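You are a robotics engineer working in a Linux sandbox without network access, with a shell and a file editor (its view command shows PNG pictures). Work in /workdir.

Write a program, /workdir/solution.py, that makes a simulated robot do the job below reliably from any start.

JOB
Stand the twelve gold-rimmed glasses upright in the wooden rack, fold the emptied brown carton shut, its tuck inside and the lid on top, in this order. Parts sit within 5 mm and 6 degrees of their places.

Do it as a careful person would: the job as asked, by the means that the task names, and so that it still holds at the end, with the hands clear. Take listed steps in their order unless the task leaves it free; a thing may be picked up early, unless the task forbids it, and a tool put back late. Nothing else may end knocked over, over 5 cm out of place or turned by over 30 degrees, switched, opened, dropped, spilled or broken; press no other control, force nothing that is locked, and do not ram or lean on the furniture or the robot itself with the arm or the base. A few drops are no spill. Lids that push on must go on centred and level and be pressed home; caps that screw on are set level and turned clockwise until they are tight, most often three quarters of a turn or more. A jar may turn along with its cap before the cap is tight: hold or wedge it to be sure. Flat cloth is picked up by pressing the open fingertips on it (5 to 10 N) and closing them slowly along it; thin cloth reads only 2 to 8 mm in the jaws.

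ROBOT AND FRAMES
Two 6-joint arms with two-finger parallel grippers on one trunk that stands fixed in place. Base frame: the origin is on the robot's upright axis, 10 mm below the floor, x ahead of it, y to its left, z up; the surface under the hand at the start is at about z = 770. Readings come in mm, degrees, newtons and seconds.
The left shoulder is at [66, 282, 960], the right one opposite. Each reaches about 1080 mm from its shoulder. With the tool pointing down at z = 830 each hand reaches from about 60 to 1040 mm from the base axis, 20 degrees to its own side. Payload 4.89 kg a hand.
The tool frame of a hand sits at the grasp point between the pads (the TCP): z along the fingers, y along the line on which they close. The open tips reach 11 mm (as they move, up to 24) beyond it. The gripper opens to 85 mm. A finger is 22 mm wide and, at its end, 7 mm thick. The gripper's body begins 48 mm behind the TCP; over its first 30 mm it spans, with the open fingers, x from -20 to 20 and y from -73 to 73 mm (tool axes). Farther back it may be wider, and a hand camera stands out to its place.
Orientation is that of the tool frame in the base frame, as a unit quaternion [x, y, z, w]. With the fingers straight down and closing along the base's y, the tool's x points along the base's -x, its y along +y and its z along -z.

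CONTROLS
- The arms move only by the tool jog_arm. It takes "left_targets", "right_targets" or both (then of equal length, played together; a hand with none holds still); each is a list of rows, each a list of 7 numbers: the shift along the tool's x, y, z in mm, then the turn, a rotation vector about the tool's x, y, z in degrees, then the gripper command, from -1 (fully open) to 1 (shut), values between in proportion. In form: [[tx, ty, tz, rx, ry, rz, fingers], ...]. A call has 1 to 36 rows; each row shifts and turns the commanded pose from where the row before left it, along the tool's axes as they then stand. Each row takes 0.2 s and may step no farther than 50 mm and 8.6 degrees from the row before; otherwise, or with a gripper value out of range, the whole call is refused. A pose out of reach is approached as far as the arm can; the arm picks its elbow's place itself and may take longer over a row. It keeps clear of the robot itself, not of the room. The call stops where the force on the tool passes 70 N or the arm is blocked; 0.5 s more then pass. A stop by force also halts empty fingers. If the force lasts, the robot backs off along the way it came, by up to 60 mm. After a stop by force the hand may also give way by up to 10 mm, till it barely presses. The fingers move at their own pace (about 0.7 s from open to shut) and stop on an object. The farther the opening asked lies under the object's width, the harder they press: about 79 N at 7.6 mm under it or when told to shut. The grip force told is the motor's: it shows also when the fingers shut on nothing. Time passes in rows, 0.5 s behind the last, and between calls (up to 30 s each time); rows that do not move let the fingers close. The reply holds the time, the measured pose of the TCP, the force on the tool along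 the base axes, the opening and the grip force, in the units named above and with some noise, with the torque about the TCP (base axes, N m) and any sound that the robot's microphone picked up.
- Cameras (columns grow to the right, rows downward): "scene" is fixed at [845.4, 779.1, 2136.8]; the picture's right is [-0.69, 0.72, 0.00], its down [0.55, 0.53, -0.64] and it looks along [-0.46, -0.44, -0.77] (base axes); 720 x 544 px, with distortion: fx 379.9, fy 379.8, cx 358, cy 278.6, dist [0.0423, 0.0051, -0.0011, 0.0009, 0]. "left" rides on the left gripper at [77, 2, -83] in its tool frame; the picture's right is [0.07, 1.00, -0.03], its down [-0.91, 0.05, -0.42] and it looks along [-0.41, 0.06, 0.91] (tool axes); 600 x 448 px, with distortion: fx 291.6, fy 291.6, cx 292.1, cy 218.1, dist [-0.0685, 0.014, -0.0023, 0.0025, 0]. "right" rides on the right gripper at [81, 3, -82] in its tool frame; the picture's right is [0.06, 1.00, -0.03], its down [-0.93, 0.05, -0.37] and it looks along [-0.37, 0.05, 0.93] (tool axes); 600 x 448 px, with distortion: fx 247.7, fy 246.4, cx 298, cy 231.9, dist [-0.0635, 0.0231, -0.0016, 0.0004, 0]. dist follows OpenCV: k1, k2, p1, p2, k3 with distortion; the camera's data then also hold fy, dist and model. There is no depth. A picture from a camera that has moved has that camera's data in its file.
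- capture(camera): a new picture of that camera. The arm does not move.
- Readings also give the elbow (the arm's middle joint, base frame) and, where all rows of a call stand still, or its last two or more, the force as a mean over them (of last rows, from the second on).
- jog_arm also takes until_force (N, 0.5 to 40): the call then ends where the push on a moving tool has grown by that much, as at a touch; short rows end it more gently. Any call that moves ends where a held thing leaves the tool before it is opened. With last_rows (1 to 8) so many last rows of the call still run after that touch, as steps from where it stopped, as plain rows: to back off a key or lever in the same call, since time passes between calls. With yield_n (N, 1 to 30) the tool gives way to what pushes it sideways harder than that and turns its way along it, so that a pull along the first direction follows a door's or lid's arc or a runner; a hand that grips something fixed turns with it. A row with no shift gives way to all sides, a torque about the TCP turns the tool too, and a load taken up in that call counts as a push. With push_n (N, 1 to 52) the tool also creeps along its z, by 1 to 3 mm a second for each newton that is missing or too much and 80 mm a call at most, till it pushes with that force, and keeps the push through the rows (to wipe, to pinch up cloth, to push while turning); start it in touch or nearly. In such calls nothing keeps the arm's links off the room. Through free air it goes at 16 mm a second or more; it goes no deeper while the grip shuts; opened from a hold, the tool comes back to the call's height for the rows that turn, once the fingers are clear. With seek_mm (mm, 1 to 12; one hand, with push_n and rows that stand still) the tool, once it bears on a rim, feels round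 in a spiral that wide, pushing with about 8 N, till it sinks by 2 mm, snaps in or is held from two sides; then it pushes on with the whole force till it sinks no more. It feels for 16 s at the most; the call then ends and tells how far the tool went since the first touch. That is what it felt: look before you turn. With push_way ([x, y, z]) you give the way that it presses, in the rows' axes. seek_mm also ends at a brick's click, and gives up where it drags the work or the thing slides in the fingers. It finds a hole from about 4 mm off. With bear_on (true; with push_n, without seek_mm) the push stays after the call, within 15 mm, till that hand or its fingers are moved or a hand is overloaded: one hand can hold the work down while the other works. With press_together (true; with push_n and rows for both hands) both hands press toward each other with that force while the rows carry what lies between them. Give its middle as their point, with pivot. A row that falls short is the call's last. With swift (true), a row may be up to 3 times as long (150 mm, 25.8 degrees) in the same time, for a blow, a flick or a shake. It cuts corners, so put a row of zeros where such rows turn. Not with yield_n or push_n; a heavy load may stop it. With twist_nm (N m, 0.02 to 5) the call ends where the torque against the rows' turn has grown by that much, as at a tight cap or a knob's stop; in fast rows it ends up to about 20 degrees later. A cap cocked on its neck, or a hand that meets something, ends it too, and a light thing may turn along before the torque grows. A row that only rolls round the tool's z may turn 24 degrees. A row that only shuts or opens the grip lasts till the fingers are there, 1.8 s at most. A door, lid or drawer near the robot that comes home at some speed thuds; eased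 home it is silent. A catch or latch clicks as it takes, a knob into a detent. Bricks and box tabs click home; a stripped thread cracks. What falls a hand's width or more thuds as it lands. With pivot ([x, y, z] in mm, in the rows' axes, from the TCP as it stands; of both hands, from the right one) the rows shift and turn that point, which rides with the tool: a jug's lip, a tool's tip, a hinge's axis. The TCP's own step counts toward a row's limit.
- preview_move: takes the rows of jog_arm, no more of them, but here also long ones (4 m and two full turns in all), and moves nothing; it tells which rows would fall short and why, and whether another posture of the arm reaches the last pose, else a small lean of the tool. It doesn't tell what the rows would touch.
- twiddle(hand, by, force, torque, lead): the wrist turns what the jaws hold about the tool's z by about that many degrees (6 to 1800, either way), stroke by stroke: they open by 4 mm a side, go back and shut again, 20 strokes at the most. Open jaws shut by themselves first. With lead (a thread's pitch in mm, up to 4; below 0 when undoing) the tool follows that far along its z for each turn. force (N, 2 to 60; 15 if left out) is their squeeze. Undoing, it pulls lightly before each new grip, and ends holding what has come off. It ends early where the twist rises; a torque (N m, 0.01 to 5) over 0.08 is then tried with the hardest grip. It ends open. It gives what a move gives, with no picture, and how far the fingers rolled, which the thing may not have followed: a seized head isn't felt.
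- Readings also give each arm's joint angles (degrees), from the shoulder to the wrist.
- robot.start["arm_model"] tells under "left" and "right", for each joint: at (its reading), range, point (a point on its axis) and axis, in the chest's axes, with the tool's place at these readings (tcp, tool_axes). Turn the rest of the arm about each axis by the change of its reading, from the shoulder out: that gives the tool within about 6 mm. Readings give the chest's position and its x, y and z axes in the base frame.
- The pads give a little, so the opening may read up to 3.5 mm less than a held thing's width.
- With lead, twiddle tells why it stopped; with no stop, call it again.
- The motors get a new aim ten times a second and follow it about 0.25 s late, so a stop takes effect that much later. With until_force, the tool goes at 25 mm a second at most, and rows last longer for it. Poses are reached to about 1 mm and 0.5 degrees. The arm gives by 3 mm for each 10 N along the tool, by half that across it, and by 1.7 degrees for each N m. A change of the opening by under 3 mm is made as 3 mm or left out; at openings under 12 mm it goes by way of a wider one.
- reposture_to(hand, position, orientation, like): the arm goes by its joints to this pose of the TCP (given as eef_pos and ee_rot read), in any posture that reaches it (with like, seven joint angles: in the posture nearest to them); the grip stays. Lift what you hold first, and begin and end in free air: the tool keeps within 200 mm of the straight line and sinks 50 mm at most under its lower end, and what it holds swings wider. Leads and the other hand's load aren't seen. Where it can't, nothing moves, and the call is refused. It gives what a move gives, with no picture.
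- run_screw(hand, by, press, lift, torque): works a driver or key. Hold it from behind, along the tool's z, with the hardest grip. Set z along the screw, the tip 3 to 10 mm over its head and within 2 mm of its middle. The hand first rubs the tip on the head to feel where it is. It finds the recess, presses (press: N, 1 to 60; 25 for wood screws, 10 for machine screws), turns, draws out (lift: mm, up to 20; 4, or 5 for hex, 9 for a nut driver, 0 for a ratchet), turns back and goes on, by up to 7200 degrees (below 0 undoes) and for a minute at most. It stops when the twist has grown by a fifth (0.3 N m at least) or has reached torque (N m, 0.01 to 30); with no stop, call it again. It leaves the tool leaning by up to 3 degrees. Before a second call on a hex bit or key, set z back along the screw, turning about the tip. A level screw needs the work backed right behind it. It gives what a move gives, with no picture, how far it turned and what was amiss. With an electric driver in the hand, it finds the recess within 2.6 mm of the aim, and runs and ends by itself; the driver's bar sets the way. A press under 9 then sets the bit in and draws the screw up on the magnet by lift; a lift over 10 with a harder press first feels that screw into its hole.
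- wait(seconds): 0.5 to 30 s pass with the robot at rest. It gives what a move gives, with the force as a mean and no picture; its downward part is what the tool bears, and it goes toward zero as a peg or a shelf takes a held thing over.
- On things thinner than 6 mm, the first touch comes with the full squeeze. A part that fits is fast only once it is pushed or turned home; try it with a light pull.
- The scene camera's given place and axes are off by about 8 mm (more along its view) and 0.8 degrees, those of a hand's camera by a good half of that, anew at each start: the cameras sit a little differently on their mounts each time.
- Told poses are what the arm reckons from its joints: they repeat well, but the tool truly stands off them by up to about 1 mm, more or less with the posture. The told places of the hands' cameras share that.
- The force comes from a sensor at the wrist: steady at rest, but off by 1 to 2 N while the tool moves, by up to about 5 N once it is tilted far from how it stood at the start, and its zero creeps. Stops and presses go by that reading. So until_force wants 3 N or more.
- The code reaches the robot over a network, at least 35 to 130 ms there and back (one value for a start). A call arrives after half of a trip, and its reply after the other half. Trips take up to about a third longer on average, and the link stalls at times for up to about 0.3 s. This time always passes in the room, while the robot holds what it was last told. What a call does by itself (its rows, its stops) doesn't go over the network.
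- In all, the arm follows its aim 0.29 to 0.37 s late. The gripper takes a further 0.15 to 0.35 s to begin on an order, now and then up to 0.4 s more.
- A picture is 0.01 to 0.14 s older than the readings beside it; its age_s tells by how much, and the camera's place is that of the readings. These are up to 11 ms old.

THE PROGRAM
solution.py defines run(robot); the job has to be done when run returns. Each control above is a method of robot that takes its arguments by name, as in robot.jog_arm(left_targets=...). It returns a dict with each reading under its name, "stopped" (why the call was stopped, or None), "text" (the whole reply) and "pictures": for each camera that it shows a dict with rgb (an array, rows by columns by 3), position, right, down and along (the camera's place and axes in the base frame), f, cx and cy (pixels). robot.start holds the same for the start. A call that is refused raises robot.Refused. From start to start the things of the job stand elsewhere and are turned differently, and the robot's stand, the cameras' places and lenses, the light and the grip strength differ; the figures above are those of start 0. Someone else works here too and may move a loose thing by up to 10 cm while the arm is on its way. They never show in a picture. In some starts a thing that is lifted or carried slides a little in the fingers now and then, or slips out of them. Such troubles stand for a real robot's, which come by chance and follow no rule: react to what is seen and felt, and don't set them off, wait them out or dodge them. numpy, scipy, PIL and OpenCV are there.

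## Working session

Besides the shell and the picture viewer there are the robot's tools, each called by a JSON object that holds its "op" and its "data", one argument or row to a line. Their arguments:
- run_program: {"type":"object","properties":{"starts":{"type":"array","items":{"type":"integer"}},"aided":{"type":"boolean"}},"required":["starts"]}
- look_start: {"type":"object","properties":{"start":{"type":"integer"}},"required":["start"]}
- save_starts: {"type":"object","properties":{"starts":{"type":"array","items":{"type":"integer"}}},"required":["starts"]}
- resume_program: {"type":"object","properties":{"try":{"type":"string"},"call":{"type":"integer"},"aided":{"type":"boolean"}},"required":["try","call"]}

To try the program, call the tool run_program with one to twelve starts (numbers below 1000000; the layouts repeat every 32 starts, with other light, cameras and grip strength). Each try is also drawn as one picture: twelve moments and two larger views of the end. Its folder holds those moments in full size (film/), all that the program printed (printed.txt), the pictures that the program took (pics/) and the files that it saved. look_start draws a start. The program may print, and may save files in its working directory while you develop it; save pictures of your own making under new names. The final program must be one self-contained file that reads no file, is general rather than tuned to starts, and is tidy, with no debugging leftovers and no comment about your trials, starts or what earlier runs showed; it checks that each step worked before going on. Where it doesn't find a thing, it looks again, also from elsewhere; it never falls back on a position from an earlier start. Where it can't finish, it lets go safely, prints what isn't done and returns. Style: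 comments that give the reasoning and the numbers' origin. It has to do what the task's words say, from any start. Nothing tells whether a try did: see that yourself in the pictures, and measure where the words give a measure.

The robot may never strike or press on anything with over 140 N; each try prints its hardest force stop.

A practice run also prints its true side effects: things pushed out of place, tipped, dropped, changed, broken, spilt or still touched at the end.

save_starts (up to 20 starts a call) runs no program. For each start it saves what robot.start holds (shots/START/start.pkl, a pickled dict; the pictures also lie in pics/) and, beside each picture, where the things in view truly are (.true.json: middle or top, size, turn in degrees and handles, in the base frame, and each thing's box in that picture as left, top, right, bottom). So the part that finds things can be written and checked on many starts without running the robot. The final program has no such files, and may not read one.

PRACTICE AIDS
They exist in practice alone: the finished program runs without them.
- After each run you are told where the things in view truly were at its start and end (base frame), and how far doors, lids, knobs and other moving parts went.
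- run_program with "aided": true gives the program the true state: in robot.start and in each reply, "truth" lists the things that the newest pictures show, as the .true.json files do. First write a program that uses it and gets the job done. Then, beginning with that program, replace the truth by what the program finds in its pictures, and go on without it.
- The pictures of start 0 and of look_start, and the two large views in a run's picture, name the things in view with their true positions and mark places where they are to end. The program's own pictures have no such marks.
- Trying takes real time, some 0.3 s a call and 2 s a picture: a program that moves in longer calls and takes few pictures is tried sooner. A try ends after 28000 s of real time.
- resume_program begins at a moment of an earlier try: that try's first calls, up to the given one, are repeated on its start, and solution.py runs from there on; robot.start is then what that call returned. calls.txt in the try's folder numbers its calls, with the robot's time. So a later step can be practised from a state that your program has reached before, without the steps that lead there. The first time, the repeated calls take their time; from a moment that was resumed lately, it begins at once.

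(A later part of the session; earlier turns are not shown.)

```bash
cd /workdir && cat e36.py && echo ------- && cat e6.py && echo ------- && cat e12.py
```

```text
yaw=2.5; C=np.array([690,153,769.])
def run(robot):
    global C,yaw
    b=Bot(robot); b.g={L:1,Rt:1}; z0=769
    def two(d,n,**kw):
        b.last=robot.jog_arm(**{h+'_targets':[[*(b.cmd[h][1].T@np.array(d)/n),0,0,0,b.g[h]]]*n for h in (L,Rt)},**kw)
        for h in (L,Rt): b.cmd[h]=(b.cmd[h][0]+d,b.cmd[h][1]); b.show(h)
        b.cap(Rt); print([(t['centre'],t['yaw'],t['tilt']) for t in b.truth if 'rack' in t['name']])
    p,R=b.cmd[L]; d=np.array([-200,60,0]); b.go(L,[(p+7*Z,R),(p+7*Z+d,R)],step=10); C=C+d
    t=hinge(b,(L,))['']; yaw=t['yaw']+91.3; C=np.r_[t['centre'][:2],769]+rz(yaw)@[.8,-15,0]
    g=np.array([645,-153,809+31.6]); R=rz(16)@DOWN
    b.go(Rt,[([464,-50,1000],DOWN),(g+60*Z,R,G(3))]); sync(b,Rt); b.go(Rt,[(g+27*Z,R)]); b.go(Rt,[(g-6*Z,R)],step=5,until_force=4); b.still(Rt,1,G(17.8))
    S=P(64,-80,71+63.3); R2=rz(60)@DOWN
    b.go(Rt,[(g+90*Z,R),(S+15*Z,R2)],step=20); b.go(Rt,[(S-16*Z,R2)],step=3,until_force=4); b.still(Rt,1,1); S=b.pose(Rt)[0]; b.go(Rt,[(S+60*Z,R2),([600,-250,1000],rz(-30)@DOWN)])
    sync(b,L); p,R=b.cmd[L]; b.go(L,[(p+15*Z,R)],step=3); b.go(L,[(p+140*Z,R)]); hinge(b,(L,),True)
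    K=np.array([694,-105,769.]); n=rz(16)@[0,1,0]
    def T(h,d,z,K,n):
        s=1 if h==L else -1; R=lean(np.degrees(np.arctan2(n[1],n[0]))-(180 if h==L else 0),12); return K+s*n*(127.5+d)+Z*z-R@[11,0,tip(70)],R,G(70)
    def grab(K,n):
        for h in (Rt,L):
            b.go(h,[T(h,5,200 if K[2]<800 else 130,K,n),T(h,5,100,K,n)]); sync(b,h); b.go(h,[T(h,5,7,K,n)],step=12)
        two([0,0,0],8,push_n=30,press_together=True,pivot=[float(x) for x in b.cmd[Rt][1].T@(K+9*Z-b.cmd[Rt][0])]); print(b.last['text'][-500:])
    grab(K,n); pv=[float(x) for x in b.cmd[Rt][1].T@(K+9*Z-b.cmd[Rt][0])]
    two([0,0,10],4,push_n=30,press_together=True)
    two([0,0,70],10,push_n=30,press_together=True)
    two([-30,30,0],10,push_n=30,press_together=True)
-------
def run(robot):
    b=Bot(robot); L,Rt='left','right'
    c,yaw,pitch,(z0,z1)=carton_truth(robot.start['truth']); sc=pitch[1]/51.3; GH=63.3*sc; z1=c[2]+GH/2
    T={t['name']:t for t in robot.start['truth']}; c0=np.array(T['brown carton']['centre']); y0=T['brown carton']['yaw']
    def cap(h,tag=''):
        b.cap(h); print('CAP',b.n,h,tag)
        for t in b.truth:
            if 'gold' not in t['name']:
                if t['name'] in T and 'size' in t and np.linalg.norm(np.subtract(t['centre'],T[t['name']]['centre']))>1.5: print('MOVED',t['name'],T[t['name']]['centre'],T[t['name']]['yaw'],t['centre'],t['yaw'])
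                T[t['name']]=t
    def near(p):
        g=sorted([t for t in b.truth if 'gold' in t['name']],key=lambda t:np.linalg.norm(t['centre']-p))
        if not g: print('NOGLASS'); return None
        d=np.array(g[0]['centre'])-p
        print('  glass off',d,'tilt',g[0]['tilt'],'ODD' if np.linalg.norm(d)>3 else ''); return g[0]
    def cell(i,j,z):
        dy=T['brown carton']['yaw']-y0; dc=T['brown carton']['centre']-c0
        if np.linalg.norm(dc)<1.5: dc=0
        if abs(dy)<1.5: dy=0
        return np.array([*(c+dc+rz(yaw+dy)@[pitch[0]*(i-1),pitch[1]*(j-1.5),0])[:2],z])
    def pocket(i,j):
        rk=T['wooden glass rack']; P=np.array(rk['centre'])+rz(rk['yaw']+90)@[62*sc*(i-1),62*sc*(j-1.5),0]; P[2]=z0+18*sc; return P
    b.go(L,[b.campose(L,[620,220,1200],[740,200,760],[-1,0,0])]); cap(L,'survey')
    b.go(Rt,[b.campose(Rt,[580,-150,1200],[700,-120,760],[-1,0,0])]); cap(Rt,'survey')
    C=cell(1,1.5,z1); K=pocket(1,1.5)
    b.go(Rt,[([450,-300,1000],DOWN)])
    for h,O,views in((L,C,[(-20,0,0),(-20,0,80),(10,0,-60),(35,0,-135)]),(Rt,K,[(-20,0,0),(-20,0,-80),(10,0,60),(35,0,135)])):
        for ln,_,az in views:
            R=rz(az)@ry(ln)@DOWN; t,Kc=b.cam[h]; ray=R@Kc@unit([0,-0.22,1])
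            b.go(h,[(O-ray*(250 if h==L else 270)-R@t,R)]); print(b.last[h+'_joint angles']); cap(h,'calib')
        b.go(h,[([500,300,1000],DOWN) if h==L else ([480,-200,1000],rz(-90)@DOWN)])
    P=sorted([(i,j) for i in range(3) for j in range(4)],key=lambda k:-np.linalg.norm(pocket(*k)[:2]-[60,420]))
    PR=sorted(P[:6],key=lambda k:-np.linalg.norm(pocket(*k)[:2]-[60,-420])); PL=P[6:]
    cells=[(i,j) for i in (2,1,0) for j in range(4)]
    b.go(Rt,[([420,-350,1000],rz(-90)@DOWN)])
    for (i,j),pk in zip([k for k in cells if sum(k)%2==1],PL):
        print('UP',i,j,pk)
        R=rz(yaw)@DOWN
        b.go(L,[(cell(i,j,z1+60),R,G(3))]); cap(L,'over')
        b.go(L,[(cell(i,j,z1+27),R)]);b.go(L,[(cell(i,j,z1-6),R)],step=5,until_force=4)
        b.still(L,1,G(45.8*sc-28)); foot=R.T@(cell(i,j,z1-GH)-b.pose(L)[0])
        b.go(L,[(b.cmd[L][0]+[0,0,GH+12],R)],step=12)
        b.go(L,[(np.r_[pocket(*pk)[:2],b.cmd[L][0][2]],R)]); cap(L,'carry'); near(b.pose(L)[0]+R@foot+Z*GH/2)
        b.go(L,[(pocket(*pk)+[0,0,6]-R@foot,R)],step=20); cap(L,'hover'); g=near(pocket(*pk)+[0,0,GH*.5+6])
        b.go(L,[(pocket(*pk)+[0,0,-18]-R@foot,R)],step=3,until_force=4); print('sunk',pocket(*pk)[2]-(b.pose(L)[0]+R@foot)[2])
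        b.still(L,1,1); b.go(L,[(b.cmd[L][0]+[0,0,70],R)],step=20); cap(L,'placed'); near(pocket(*pk)+[0,0,GH*.5-10])
    for (i,j),pk in zip([(0,0),(0,2),(1,1),(1,3),(2,2),(2,0)],PR):
        print('FLIP',i,j,pk)
        R=lean(yaw-44,45); off=R@[-11,0,tip(39)]; W=39*sc; d=rz(yaw-44)@[1,0,0]; n=np.cross(Z,d)
        b.go(L,[(cell(i,j,z1+60)-off,R,G(W+4)),(cell(i,j,z1+35)-off,R)]); cap(L,'over')
        b.go(L,[(cell(i,j,z1+3)-off,R),(cell(i,j,z1-1)-off,R),(cell(i,j,z1-5)-off,R),(cell(i,j,z1-5)-off,R,G(W+.3))])
        p=cell(i,j,z1-11*sc-4)-off
        b.go(L,[(p,R)]+[(p+1.5*v,R) for v in (d,-d,n,-n,0*d)]+[(p,R,G(W-6))],step=3.1)
        p=b.pose(L)[0]; print('depth',round(z1-(p+off)[2],1),round(b.last['left_finger_gap']/sc,1))
        rel=p-cell(i,j,z1); hgt=GH+5 if i==2 else 3
        b.go(L,[(p+[0,0,hgt],R),(p+[0,0,hgt],R),(cell(.5,j,z1+hgt)+rel,R),(cell(.5,j,z1+hgt)+rel,R),(cell(.5,j,z1+1)+rel,R),(cell(.5,j,z1+1)+rel,R,G(W+5))],step=12)
        R=lean(yaw-85,30); off=R@[-11,0,tip(41)]+rz(yaw-85)@[5,0,0]
        b.go(L,[(b.cmd[L][0]+[0,0,15],b.cmd[L][1]),(cell(.5,j,z1+10)-off,R,G(W+14))]); cap(L,'regrip'); near(cell(.5,j,z1-GH/2))
        b.go(L,[(cell(.5,j,z1-22)-off,R),(cell(.5,j,z1-22)-off,R,G(W-5))],step=10)
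        gc=R.T@(cell(.5,j,z1-GH/2)-b.pose(L)[0])
        b.go(L,[(b.cmd[L][0]+[0,0,GH+20],R)],step=15); cap(L,'lifted'); near(b.pose(L)[0]+R@gc)
        up=5; a=rx(-up)@[0,-1,0]; H=np.array([440,20,z0+125])
        R1=lean(90,30); R2=rx(-90-up)@R1
        b.go(L,[(H+[0,0,20]-rx(-60)@R1@gc,rx(-60)@R1),(H-R2@gc,R2)])
        RR=rx(-20)@frame(-a,Z)
        b.go(Rt,[(H+a*(GH/2)-RR[:,2]*60,RR,G(60))]); cap(Rt,'offer'); g=near(H)
        if g is None or np.linalg.norm(g['centre']-H)>15:
            print('LOST'); cap('scene'); b.moved(); b.go(Rt,[([430,-250,1000],rz(-90)@DOWN)]); continue
        H=np.array(g['centre'])
        b.go(Rt,[(H+a*(GH/2)-RR[:,2]*5,RR)],step=15)
        b.still(Rt,1,G(45*sc-7)); b.still(L,1,G(W+14))
        b.go(L,[(b.cmd[L][0]-R2[:,2]*50,R2),([520,300,980],DOWN)])
        q=b.pose(Rt)[0]; foot=RR.T@(H-a*GH/2-q)
        RD=rz(T['wooden glass rack']['yaw']+90+45)@ry(-20)@DOWN
        b.go(Rt,[(H+[0,-50,50],rz(-90)@ry(-20)@DOWN),(pocket(*pk)+[0,0,GH+10]-RD@foot,RD)]); cap(Rt,'carry'); near(pocket(*pk)+[0,0,GH*1.5+10])
        b.go(Rt,[(pocket(*pk)+[0,0,6]-RD@foot,RD)],step=20); cap(Rt,'hover'); g=near(pocket(*pk)+[0,0,GH*.5+6])
        b.go(Rt,[(pocket(*pk)+[0,0,-18]-RD@foot,RD)],step=3,until_force=4); print('sunk',pocket(*pk)[2]-(b.pose(Rt)[0]+RD@foot)[2])
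        b.still(Rt,1,G(45*sc+9)); b.go(Rt,[(b.cmd[Rt][0]+[0,0,90],RD)]); cap(Rt,'placed'); near(pocket(*pk)+[0,0,GH*.5-10])
        b.go(Rt,[([430,-250,1000],rz(-90)@DOWN)])
    b.go(L,[b.campose(L,C+[-100,0,260],C+[20,0,0],[-1,0,0])+(-1,)]); cap(L,'empty'); cap('scene'); b.moved(True)
-------
def run(robot):
    b=Bot(robot); L,Rt='left','right'; b.g[L]=G(33); W=39; GH=63.3; z0=769; yaw=-1.4; sc=1
    def P(u,v,z): return np.array([796,147,769])+rz(-1.4)@[u,v,z]
    def near(p):
        g=sorted([t for t in b.truth if 'gold' in t['name']],key=lambda t:np.linalg.norm(t['centre']-p))
        d=np.array(g[0]['centre'])-p; print('  glass off',d,'tilt',g[0]['tilt']); return g[0]
    p,R=b.cmd[L]; p=p-[0,0,2.8]; b.cmd[L]=(p,R)
    q=p+P(-120,-25.6,0)-P(52.8,-77,0)
    b.go(L,[(p+[0,0,74],R)]*2+[(q+[0,0,74],R)]*2+[(q+[0,0,2],R),(q+[0,0,2],R,G(50))],step=15); 
    S=P(-120,-25.6,65.3)
    R=lean(yaw-85,30); off=R@[-11,0,tip(41)]+rz(yaw-85)@[5,0,0]
    b.go(L,[(b.cmd[L][0]+[0,0,15],b.cmd[L][1]),(S+10*Z-off,R,G(W+14))]); sync(b,L); b.cap(L); near(S-Z*GH/2)
    b.go(L,[(S-22*Z-off,R),(S-22*Z-off,R,G(W-5))],step=10)
    gc=R.T@(S-Z*GH/2-b.pose(L)[0])
    b.go(L,[(b.cmd[L][0]+[0,0,40],R)],step=15)
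    up=5; a=rx(-up)@[0,-1,0]; H=np.array([440,20,z0+125])
    R1=lean(90,30); R2=rx(-90-up)@R1
    b.go(L,[(H+[0,0,20]-rx(-60)@R1@gc,rx(-60)@R1),(H-R2@gc,R2)])
    RR=rx(-20)@frame(-a,Z)
    b.go(Rt,[(H+a*(GH/2)-RR[:,2]*60,RR,G(60))]); sync(b,Rt); b.cap(Rt); g=near(H)
    H=np.array(g['centre'])
    b.go(Rt,[(H+a*(GH/2)-RR[:,2]*5,RR)],step=15)
    b.still(Rt,1,G(45*sc-7)); b.still(L,1,G(W+14))
    b.go(L,[(b.cmd[L][0]-R2[:,2]*50,R2),([520,300,980],DOWN)])
    q=b.pose(Rt)[0]; foot=RR.T@(H-a*GH/2-q)
    RD=rz(16+45)@ry(-20)@DOWN; pk=np.array([694,-105,z0+18])+rz(16)@[-62.5,-62.5*1.5,0]
    b.go(Rt,[(H+[0,-50,50],rz(-90)@ry(-20)@DOWN),(pk+[0,0,GH+10]-RD@foot,RD)]); sync(b,Rt)
    b.go(Rt,[(pk+[0,0,6]-RD@foot,RD)],step=20)
    b.go(Rt,[(pk+[0,0,-18]-RD@foot,RD)],step=3,until_force=4); print('sunk',pk[2]-(b.pose(Rt)[0]+RD@foot)[2])
    b.still(Rt,1,G(45*sc+9)); b.go(Rt,[(b.cmd[Rt][0]+[0,0,90],RD)])
    b.go(Rt,[([700,-130,920],lean(75,58),-1)]); sync(b,Rt); b.still(L,1,-1)
    hinge(b,(Rt,),True)
```

```bash
cd /workdir && cat e32.py && cat vt.py && cat off.py && cat kin.py && cat up.py l2.sh lg.sh
```

```text
yaw=-1.4; C=np.array([796.5,147,769.])
def run(robot):
    global C
    b=Bot(robot)
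    R0=rz(yaw)@join([30,-30,0]); RR=rz(yaw)@join([30,-30,0]); RL=rz(yaw-90)@DOWN
    b.go(Rt,[([560,-100,980],rz(-80)@DOWN),([380,-100,950],R0,1)])
    def pinch(a,t,f=0): return Q(F0+66*e(a)+53*e(a+f)+31*e(a+f+t+90),85),rz(yaw)@ry(a+f+t)@rz(-90)@DOWN
    p,R=pinch(0,0)
    b.go(L,[(p+60*Z,R,G(40))]); sync(b,L)
    b.go(L,[(p,R),(p,R,1)],step=15)
    C+=[-170,30,0]
    b.go(L,[pinch(3,0)],step=12); b.still(L,3)
    b.go(L,[pinch(x,0,0*x) for x in np.linspace(4,72,18)]); hinge(b,(L,),True)
    def sup(a,r,R): return on(R,F0+r*e(a),e(a-90),-45)
    p=sup(55,79,R0)[0]
    b.go(Rt,[(p+[-60,0,50],R0),(p+[-50,0,0],R0)]); sync(b,Rt)
    b.go(Rt,[sup(70,79,R0)],step=8); hinge(b,(Rt,),True)
    p,R=b.cmd[L]; b.go(L,[(p,R,G(14)),(p-60*R[:,2],R),(p-60*R[:,2]+80*Z,R),(P(-20,51.3,200),RL),(P(53,51.3,65+24+30),RL,1)]); sync(b,L); t=hinge(b,(L,Rt))['']; C[0]=t['centre'][0]+.5
    b.go(L,[(P(53,51.3,65+24+2),RL)]); b.still(L,5,push_n=8,bear_on=True)
    b.go(Rt,[on(RR,F0+79*e(x),[-1,0],-45) for x in np.linspace(66,87,6)]); hinge(b,(L,Rt),True); print('MID')
    b.go(L,[(b.cmd[L][0]+80*Z,RL),(P(-82,77,121+24+10),RL,G(18))]); sync(b,L); T=hinge(b,(L,),True); t=np.array(T['slotted tuck']['pivot'])+[6,64,24]
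    for z in (-8,-16,-26): b.go(L,[(t+z*Z,RL)],step=3); hinge(b,(L,),True)
    b.still(L,1,G(12)); hinge(b,(L,),True); b.still(L,1,G(22))
    b.go(L,[(t+50*Z,RL),(P(53,51.3,160),RL,1)]); t=hinge(b,(L,Rt),True)['']; C[0]=t['centre'][0]+.5
    b.go(L,[(P(53,51.3,65+24+2),RL)]); b.still(L,5,push_n=8,bear_on=True); b.go(Rt,[on(RR,F0+79*e(x),[-1,0],-45) for x in np.linspace(75,89,6)],step=5)
    b.go(Rt,[on(RR,F0+79*e(x),[-1,0],-45) for x in np.linspace(89,110,8)]); hinge(b,(L,Rt))
    b.go(Rt,[on(RR,[-50,76],[0,1],-45),on(RR,[-50,70],[0,1],-45),on(RR,[-67,69.5],[0,1],-45)],step=4); b.still(Rt,6,push_n=25,push_way=[float(x) for x in RR.T@-Z],bear_on=True); hinge(b,(L,Rt))
    b.go(L,[(b.cmd[L][0]+130*Z+[30,0,0],RL)]); sync(b,L)
    def lid(a,l): return on(RL,B0+68*e(90+a)+97*e(l+a),e(l+a+90),40)
    p=lid(49,75)[0]
    b.go(L,[(np.r_[p[:2],769+225],RL),(p,RL)])
    b.go(L,[lid(49,l) for l in np.linspace(75,0,14)]+[lid(a,0) for a in np.linspace(49,2,16)])
    b.still(L,6,push_n=25,bear_on=True); hinge(b,(L,Rt),True)
    p=b.cmd[Rt][0]; b.go(Rt,[(p+30*Z,RR),(p+[-100,-50,60],RR)],step=10); robot.wait(seconds=3)
    sync(b,L); p=b.cmd[L][0]; b.go(L,[(p+25*Z,RL)],step=2);  b.go(L,[(p+120*Z,RL)],step=8); robot.wait(seconds=3); hinge(b,(L,Rt),True)
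import numpy as np, cv2, json, pickle, glob
from scipy.spatial.transform import Rotation as Rot
def load(f):
    c=json.load(open(f[:-4]+'.json')); c={k:(np.array(v,float) if isinstance(v,list) else v) for k,v in c.items()}
    c['rgb']=cv2.imread(f)[:,:,::-1].copy(); return c
def project(c,P):
    P=np.asarray(P,float); d=(P-c['position'])@np.column_stack([c['right'],c['down'],c['along']])
    x=d[...,0]/d[...,2];y=d[...,1]/d[...,2];r2=x*x+y*y;k1,k2,p1,p2,k3=c['dist']
    g=1+r2*(k1+r2*(k2+r2*k3))
    return np.stack([c['f']*(x*g+2*p1*x*y+p2*(r2+2*x*x))+c['cx'],c['fy']*(y*g+p1*(r2+2*y*y)+2*p2*x*y)+c['cy']],-1)
def rect(c,o,eu,ev,ur,vr,ppm,grid=10):
    u=np.arange(ur[0],ur[1],1/ppm);v=np.arange(vr[0],vr[1],1/ppm)
    P=np.array(o,float)+u[:,None,None]*np.array(eu)+v[None,:,None]*np.array(ev)
    m=project(c,P).astype(np.float32)
    im=cv2.remap(c['rgb'][:,:,::-1].copy(),m[...,0],m[...,1],cv2.INTER_CUBIC)
    if grid:
        for a in range(int(np.ceil(ur[0]/grid))*grid,int(ur[1]),grid):
            i=int((a-ur[0])*ppm); cv2.putText(im,str(a),(0,i+4),0,0.35,(0,255,255))
            for b in range(int(np.ceil(vr[0]/grid))*grid,int(vr[1]),grid):
                j=int((b-vr[0])*ppm); im[i,max(0,j-2):j+3]=(0,255,0); im[max(0,i-2):i+3,j]=(0,255,0)
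        for b in range(int(np.ceil(vr[0]/grid))*grid,int(vr[1]),grid): cv2.putText(im,str(b),(int((b-vr[0])*ppm)-10,10),0,0.35,(0,255,255))
    return im
import builtins,os
src=open('/workdir/lib.py').read().replace("LOG=open('log.txt','w')","import sys;LOG=sys.stdout")
exec(src); exec(open('/workdir/kin.py').read())
def shot(s):
    st=pickle.load(open(f'/workdir/shots/{s}/start.pkl','rb'));th={}
    for c in ['scene','left','right']:
        for t in json.load(open(f'/workdir/shots/{s}/pics/000_{c}.true.json'))['things']: th[t['name'],tuple(t['centre'])]=t
    return st,list(th.values())
def links(K,q):
    x,R,P,A=K.fk(q); E=P[2]+A[2]*((P[1]-P[2])@A[2])
    return dict(upper=(P[1],E),elbow=(E,P[2]),fore=(P[2],P[3]),w1=(P[3],P[4]),w2=(P[4],P[5]),w3=(P[5],x-R[:,2]*60),cam=(x+R@[77,0,-83],x+R@[77,0,-100]))
def segd(a,b):
    t=np.linspace(0,1,25)[:,None]; A=a[0]+t*(a[1]-a[0]); B=b[0]+t*(b[1]-b[0]); return np.linalg.norm(A[:,None]-B,axis=2).min()
def solve(K,st,h,p,R):
    q=np.array(st[h+'_joint angles'])[[0,1,3,4,5,6]]; p0=np.array(st[h+'_eef_pos']); a=split(Rot.from_quat(st[h+'_ee_rot']).as_matrix()); e=split(R)
    for t in np.linspace(0,1,8)[1:]: q,ok=K.ik(p0+t*(np.array(p)-p0),join(a+t*(e-a)),q)
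    return q,ok
class Kin:
    def __init__(s,start,h):
        m=start['arm_model'][h]; k=[0,1,3,4,5,6]
        s.at=np.radians(m['at'])[k]; s.rng=np.array(m['range'])[k]; s.pt=np.array(m['point'])[k]+start['chest position']; s.ax=np.array([unit(m['axis'][i]) for i in k])
        s.tcp=np.array(m['tcp'])+start['chest position']; s.R=Rot.from_matrix(np.array(m['tool_axes']).T).as_matrix()
    def fk(s,q):
        R=np.eye(3);t=np.zeros(3);P=[];A=[]
        Rs=Rot.from_rotvec(s.ax*(np.radians(q)-s.at)[:,None]).as_matrix()
        for i in range(6):
            P.append(R@s.pt[i]+t);A.append(R@s.ax[i])
            t=t+R@(s.pt[i]-Rs[i]@s.pt[i]);R=R@Rs[i]
        return R@s.tcp+t,R@s.R,np.array(P),np.array(A)
    def ik(s,p,R,q):
        q=np.array(q,float)
        for it in range(60):
            x,Q,P,A=s.fk(q)
            e=np.r_[(p-x)/300,Rot.from_matrix(R@Q.T).as_rotvec()]
            if np.linalg.norm(e)<1e-3: return q,True
            J=np.vstack([np.cross(A,x-P).T/300,A.T])
            dq=np.degrees(np.linalg.solve(J.T@J+1e-3*np.eye(6),J.T@e))
            q+=dq*min(1,15/np.abs(dq).max()); q[2]=max(q[2],2)
        return q,False
import cv2,sys,numpy as np
# usage: up.py out scale cols files...   (file may have :x0,y0,x1,y1)
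out,s,cols=sys.argv[1],float(sys.argv[2]),int(sys.argv[3])
ims=[]
for f in sys.argv[4:]:
    c=None
    if ':' in f: f,c=f.split(':')
    im=cv2.imread(f)
    if c:
        x0,y0,x1,y1=map(int,c.split(',')); im=im[y0:y1,x0:x1]
    im=cv2.resize(im,None,fx=s,fy=s,interpolation=cv2.INTER_CUBIC if s>=1 else cv2.INTER_AREA)
    cv2.putText(im,'/'.join(f.split('/')[-3::2])[:-4],(3,12),0,0.4,(0,255,255),1)
    ims.append(im)
H=max(i.shape[0] for i in ims);W=max(i.shape[1] for i in ims)
rows=(len(ims)+cols-1)//cols
M=np.zeros((H*rows,W*cols,3),np.uint8)
for k,i in enumerate(ims): M[k//cols*H:k//cols*H+i.shape[0],k%cols*W:k%cols*W+i.shape[1]]=i
cv2.imwrite('/workdir/v/'+out+'.png',M)
D=$(ls -d runs/*|tail -1); cat $D/log.txt | sed 's/\.0\b//g; s/  */ /g; s/ e \[[^]]*\] \[[^]]*\]//' | cut -c1-${1:-400}; echo $D; tail -1 $D/calls.txt
D=$1; grep -v "^go\|^still\|^CAP\|^\[" $D/log.txt | cut -c1-250 | tr '\n' ';' | sed 's/FLIP/\nFLIP/g; s/UP/\nUP/g; s/  */ /g; s/glass off//g; s/\(\.[0-9]\)[0-9]*/\1/g; s/tilt //g'; echo; grep "stopped" $D/log.txt | grep -v "as much as" | cut -c1-200
```

View /workdir/start0/pics/000_scene.png

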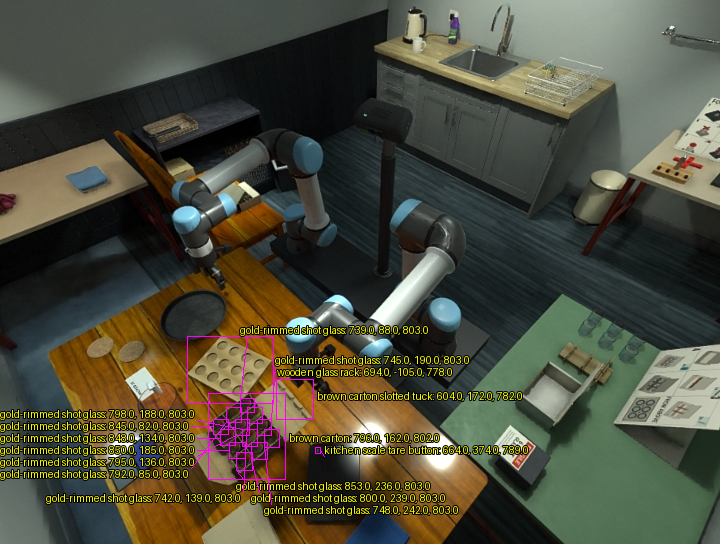

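```bash
cd /workdir && ls runs/055_start0 runs/055_start0/* | head -60; cat runs/055_start0/log.txt | cut -c1-330; ls runs
```

```text
runs/055_start0/calls.txt
runs/055_start0/cap001_left.pkl
runs/055_start0/cap002_left.pkl
runs/055_start0/cap003_right.pkl
runs/055_start0/cap004_right.pkl
runs/055_start0/cap005_right.pkl
runs/055_start0/cap006_right.pkl
runs/055_start0/film.png
runs/055_start0/log.txt
runs/055_start0/printed.txt
runs/055_start0/solution.py

runs/055_start0:
calls.txt
cap001_left.pkl
cap002_left.pkl
cap003_right.pkl
cap004_right.pkl
cap005_right.pkl
cap006_right.pkl
film
film.png
log.txt
pics
printed.txt
solution.py

runs/055_start0/film:
00_690s.png
01_690s.png
02_690s.png
03_728s.png
04_728s.png
05_728s.png
06_728s.png
07_728s.png
08_728s.png
09_754s.png
10_754s.png
11_754s.png

runs/055_start0/pics:
437_left.json
437_left.png
449_left.json
449_left.png
455_right.json
455_right.png
457_right.json
457_right.png
459_right.json
459_right.png
461_right.json
461_right.png
go l t 700.3 [473.6 279.  863.5] e [-0.7  0.9 -6.1] [0.1 0.1 0. ] F [3.6, -0.4, 16.1] gap 0.0 68.5  
   # 1 [491.0, 229.0, 802.0] -88.0 0 | lid -0.0 | top flap -0.0
go r t 703.6 [ 645.8 -153.   901.1] e [0.8 0.  0.5] [-0.4  0.1 -0. ] F [0.0, -0.7, 0.1] gap 1.9 0.1  
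go r t 704.6 [ 645.5 -153.1  868. ] e [ 0.5 -0.1  0.4] [ 0.4 -0.1 -0. ] F [0.2, -2.0, 0.1] gap 1.9 0.2  
go r t 706.8 [ 645.1 -153.2  835.7] e [ 0.1 -0.2  1.1] [ 0.4 -0.1 -0. ] F [0.7, -0.9, 0.5] gap 1.9 0.1  
still r t 712.7 [ 644.9 -153.3  835.9] e [-0.1 -0.3  1.3] [ 0.4 -0.1 -0. ] F [0.37, -1.49, 1.0] gap 11.8 0.1  
go r t 717.8 [560.3 138.  918.3] e [-0.86  0.11 -0.  ] [-0.1 -0.1  0.3] F [0.2, -1.9, -0.9] gap 12.5 0.1  
go r t 720.4 [560.2 137.8 899.6] e [-0.96 -0.09  0.  ] [-0.1  0.1  0.1] F [0.5, -1.1, 0.9] gap 14.8 0.1 stopped in row 10 (right hand): the force on the tool changed by as much as was asked; the commanded pose now lies on the row's line, as far along as the tool got {'stopped in row 10 (right hand)': "the force on the tool chang
still r t 722.1 [560.6 137.8 898.7] e [-0.56 -0.09 -0.9 ] [-0.1  0.1  0.1] F [0.18, -1.5, 0.93] gap 0.0 62.1  
go r t 725.8 [ 600.2 -250.5  999. ] e [ 0.2 -0.5 -1. ] [0.1 0.1 0.3] F [0.5, -1.6, -0.3] gap 0.0 61.7  
go l t 728.5 [471.6 278.9 878. ] e [-0.8 -0.1 -0.8] [-0. -0.  0.] F [0.9, 0.7, -1.0] gap 0.0 63.0  
go l t 729.9 [ 471.4  279.1 1003.5] e [-1.   0.1 -0.3] [-0.  -0.2  0. ] F [0.8, 0.6, -0.5] gap 0.0 62.8  
   # 2 [490.0, 229.0, 802.0] -88.0 0 | lid -0.0 [572.0, 233.0, 840.0] [509.0, 230.0, 840.0] | top flap -0.0 [409.0, 226.0, 837.0] [435.0, 227.0, 837.0]
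go r t 732.6 [ 735.4 -245.5  881.5] e [ 0.97  0.48 -1.21] [0.1 0.  0.4] F [0.5, -1.5, -0.2] gap 70.3 0.0  
go r t 735.0 [ 734.2 -245.4  789.2] e [-0.23  0.58 -0.51] [-0.1  0.1 -0.2] F [0.4, -1.6, -0.5] gap 70.3 0.0  
go l t 741.4 [652.8  35.5 882.7] e [-0.77 -0.48 -0.01] [-0.2  0.2 -0.2] F [1.3, 0.7, -0.4] gap 70.3 0.0  
go l t 743.8 [653.3  36.1 789.6] e [-0.27  0.12 -0.11] [ 0.3 -0.1  0.3] F [1.2, 0.7, -0.7] gap 70.3 0.1  
 l t 746.2 [654.7  30.9 789.8] e [ 1.13 -5.08  0.09] [1.5 0.3 0.3] F [-7.57, 21.92, 1.77] gap 70.7 3.6  
 r t 746.2 [ 732.9 -240.9  789.9] e [-1.53  5.08  0.19] [-1.3 -0.2  0.2] F [5.81, -22.45, -1.88] gap 70.3 1.3  
[([694.0, -105.0, 778.0], -74.0, 0)]
.055, -0.075]
right_force: [7.3, -28.3, -2.4]
right_mean force: [5.81, -22.45, -1.88]
right_torque: [-0.18, -0.07, 0.37]
right_finger_gap: 70.3
right_grasp_force: 1.3
right_joint angles: [0.1, 41.4, 0.0, 87.5, 125.8, 79.7, 73.7]
right_elbow: [341.2, -411.9, 1278.9]
left joints allow a turn about the tool's z of: [300.0, -40.0]
right joints allow a turn about the tool's z of: [100.0, -250.0]
chest position: [-0.2, -0.0, 960.0]
chest axes: [[1.0, 0.0, 0.0001], [0.0, 1.0, 0.0], [-0.0001, 0.0, 1.0]]
 l t 748.0 [655.9  31.5 794.4] e [ 2.33 -4.48 -5.31] [1.8 0.5 0.2] F [-6.6, 27.9, -6.4] gap 70.3 1.5  
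 r t 748.0 [ 733.1 -240.7  799. ] e [-1.33  5.28 -0.71] [-1.4 -0.3  0. ] F [7.9, -29.4, -4.5] gap 70.3 0.5  
[([695.0, -105.0, 785.0], -74.0, 1)]
 l t 750.9 [655.7  30.9 864.5] e [ 2.13 -5.08 -5.21] [1.8 0.6 0.2] F [-6.5, 28.8, -6.6] gap 70.3 0.9  
 r t 750.9 [ 733.3 -241.1  868.2] e [-1.13  4.88 -1.51] [-1.4 -0.3  0. ] F [7.3, -29.9, -4.9] gap 70.3 0.8  
[([695.0, -105.0, 855.0], -74.0, 1)]
 l t 753.8 [625.5  60.5 864.9] e [ 1.93 -5.48 -4.81] [1.8 0.5 0.2] F [-6.3, 28.9, -5.9] gap 70.3 0.7  
 r t 753.8 [ 702.8 -211.4  867.7] e [-1.63  4.58 -2.01] [-1.4 -0.3  0. ] F [8.1, -29.8, -4.9] gap 70.3 0.9  
[([665.0, -76.0, 855.0], -74.0, 1)]
003_start0
004_start0
005_start0
006_start0
007_start0
008_start0
009_start0
010_start0
011_start0
012_start19
012_start22
012_start3
012_start30
013_start0
014_start0
015_start0
016_start0
017_start0
018_start0
019_start0
020_start0
021_start0
022_start0
023_start0
024_start0
025_start0
026_start0
027_start0
028_start0
029_start0
030_start0
031_start0
032_start9
033_start9
034_start9
035_start0
036_start0
037_start13
037_start26
037_start31
038_start0
039_start13
040_start13
041_start13
042_start0
043_start0
044_start0
045_start0
046_start0
047_start9
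048_start0
049_start0
050_start0
051_start0
052_start0
053_start0
054_start0
055_start0
```

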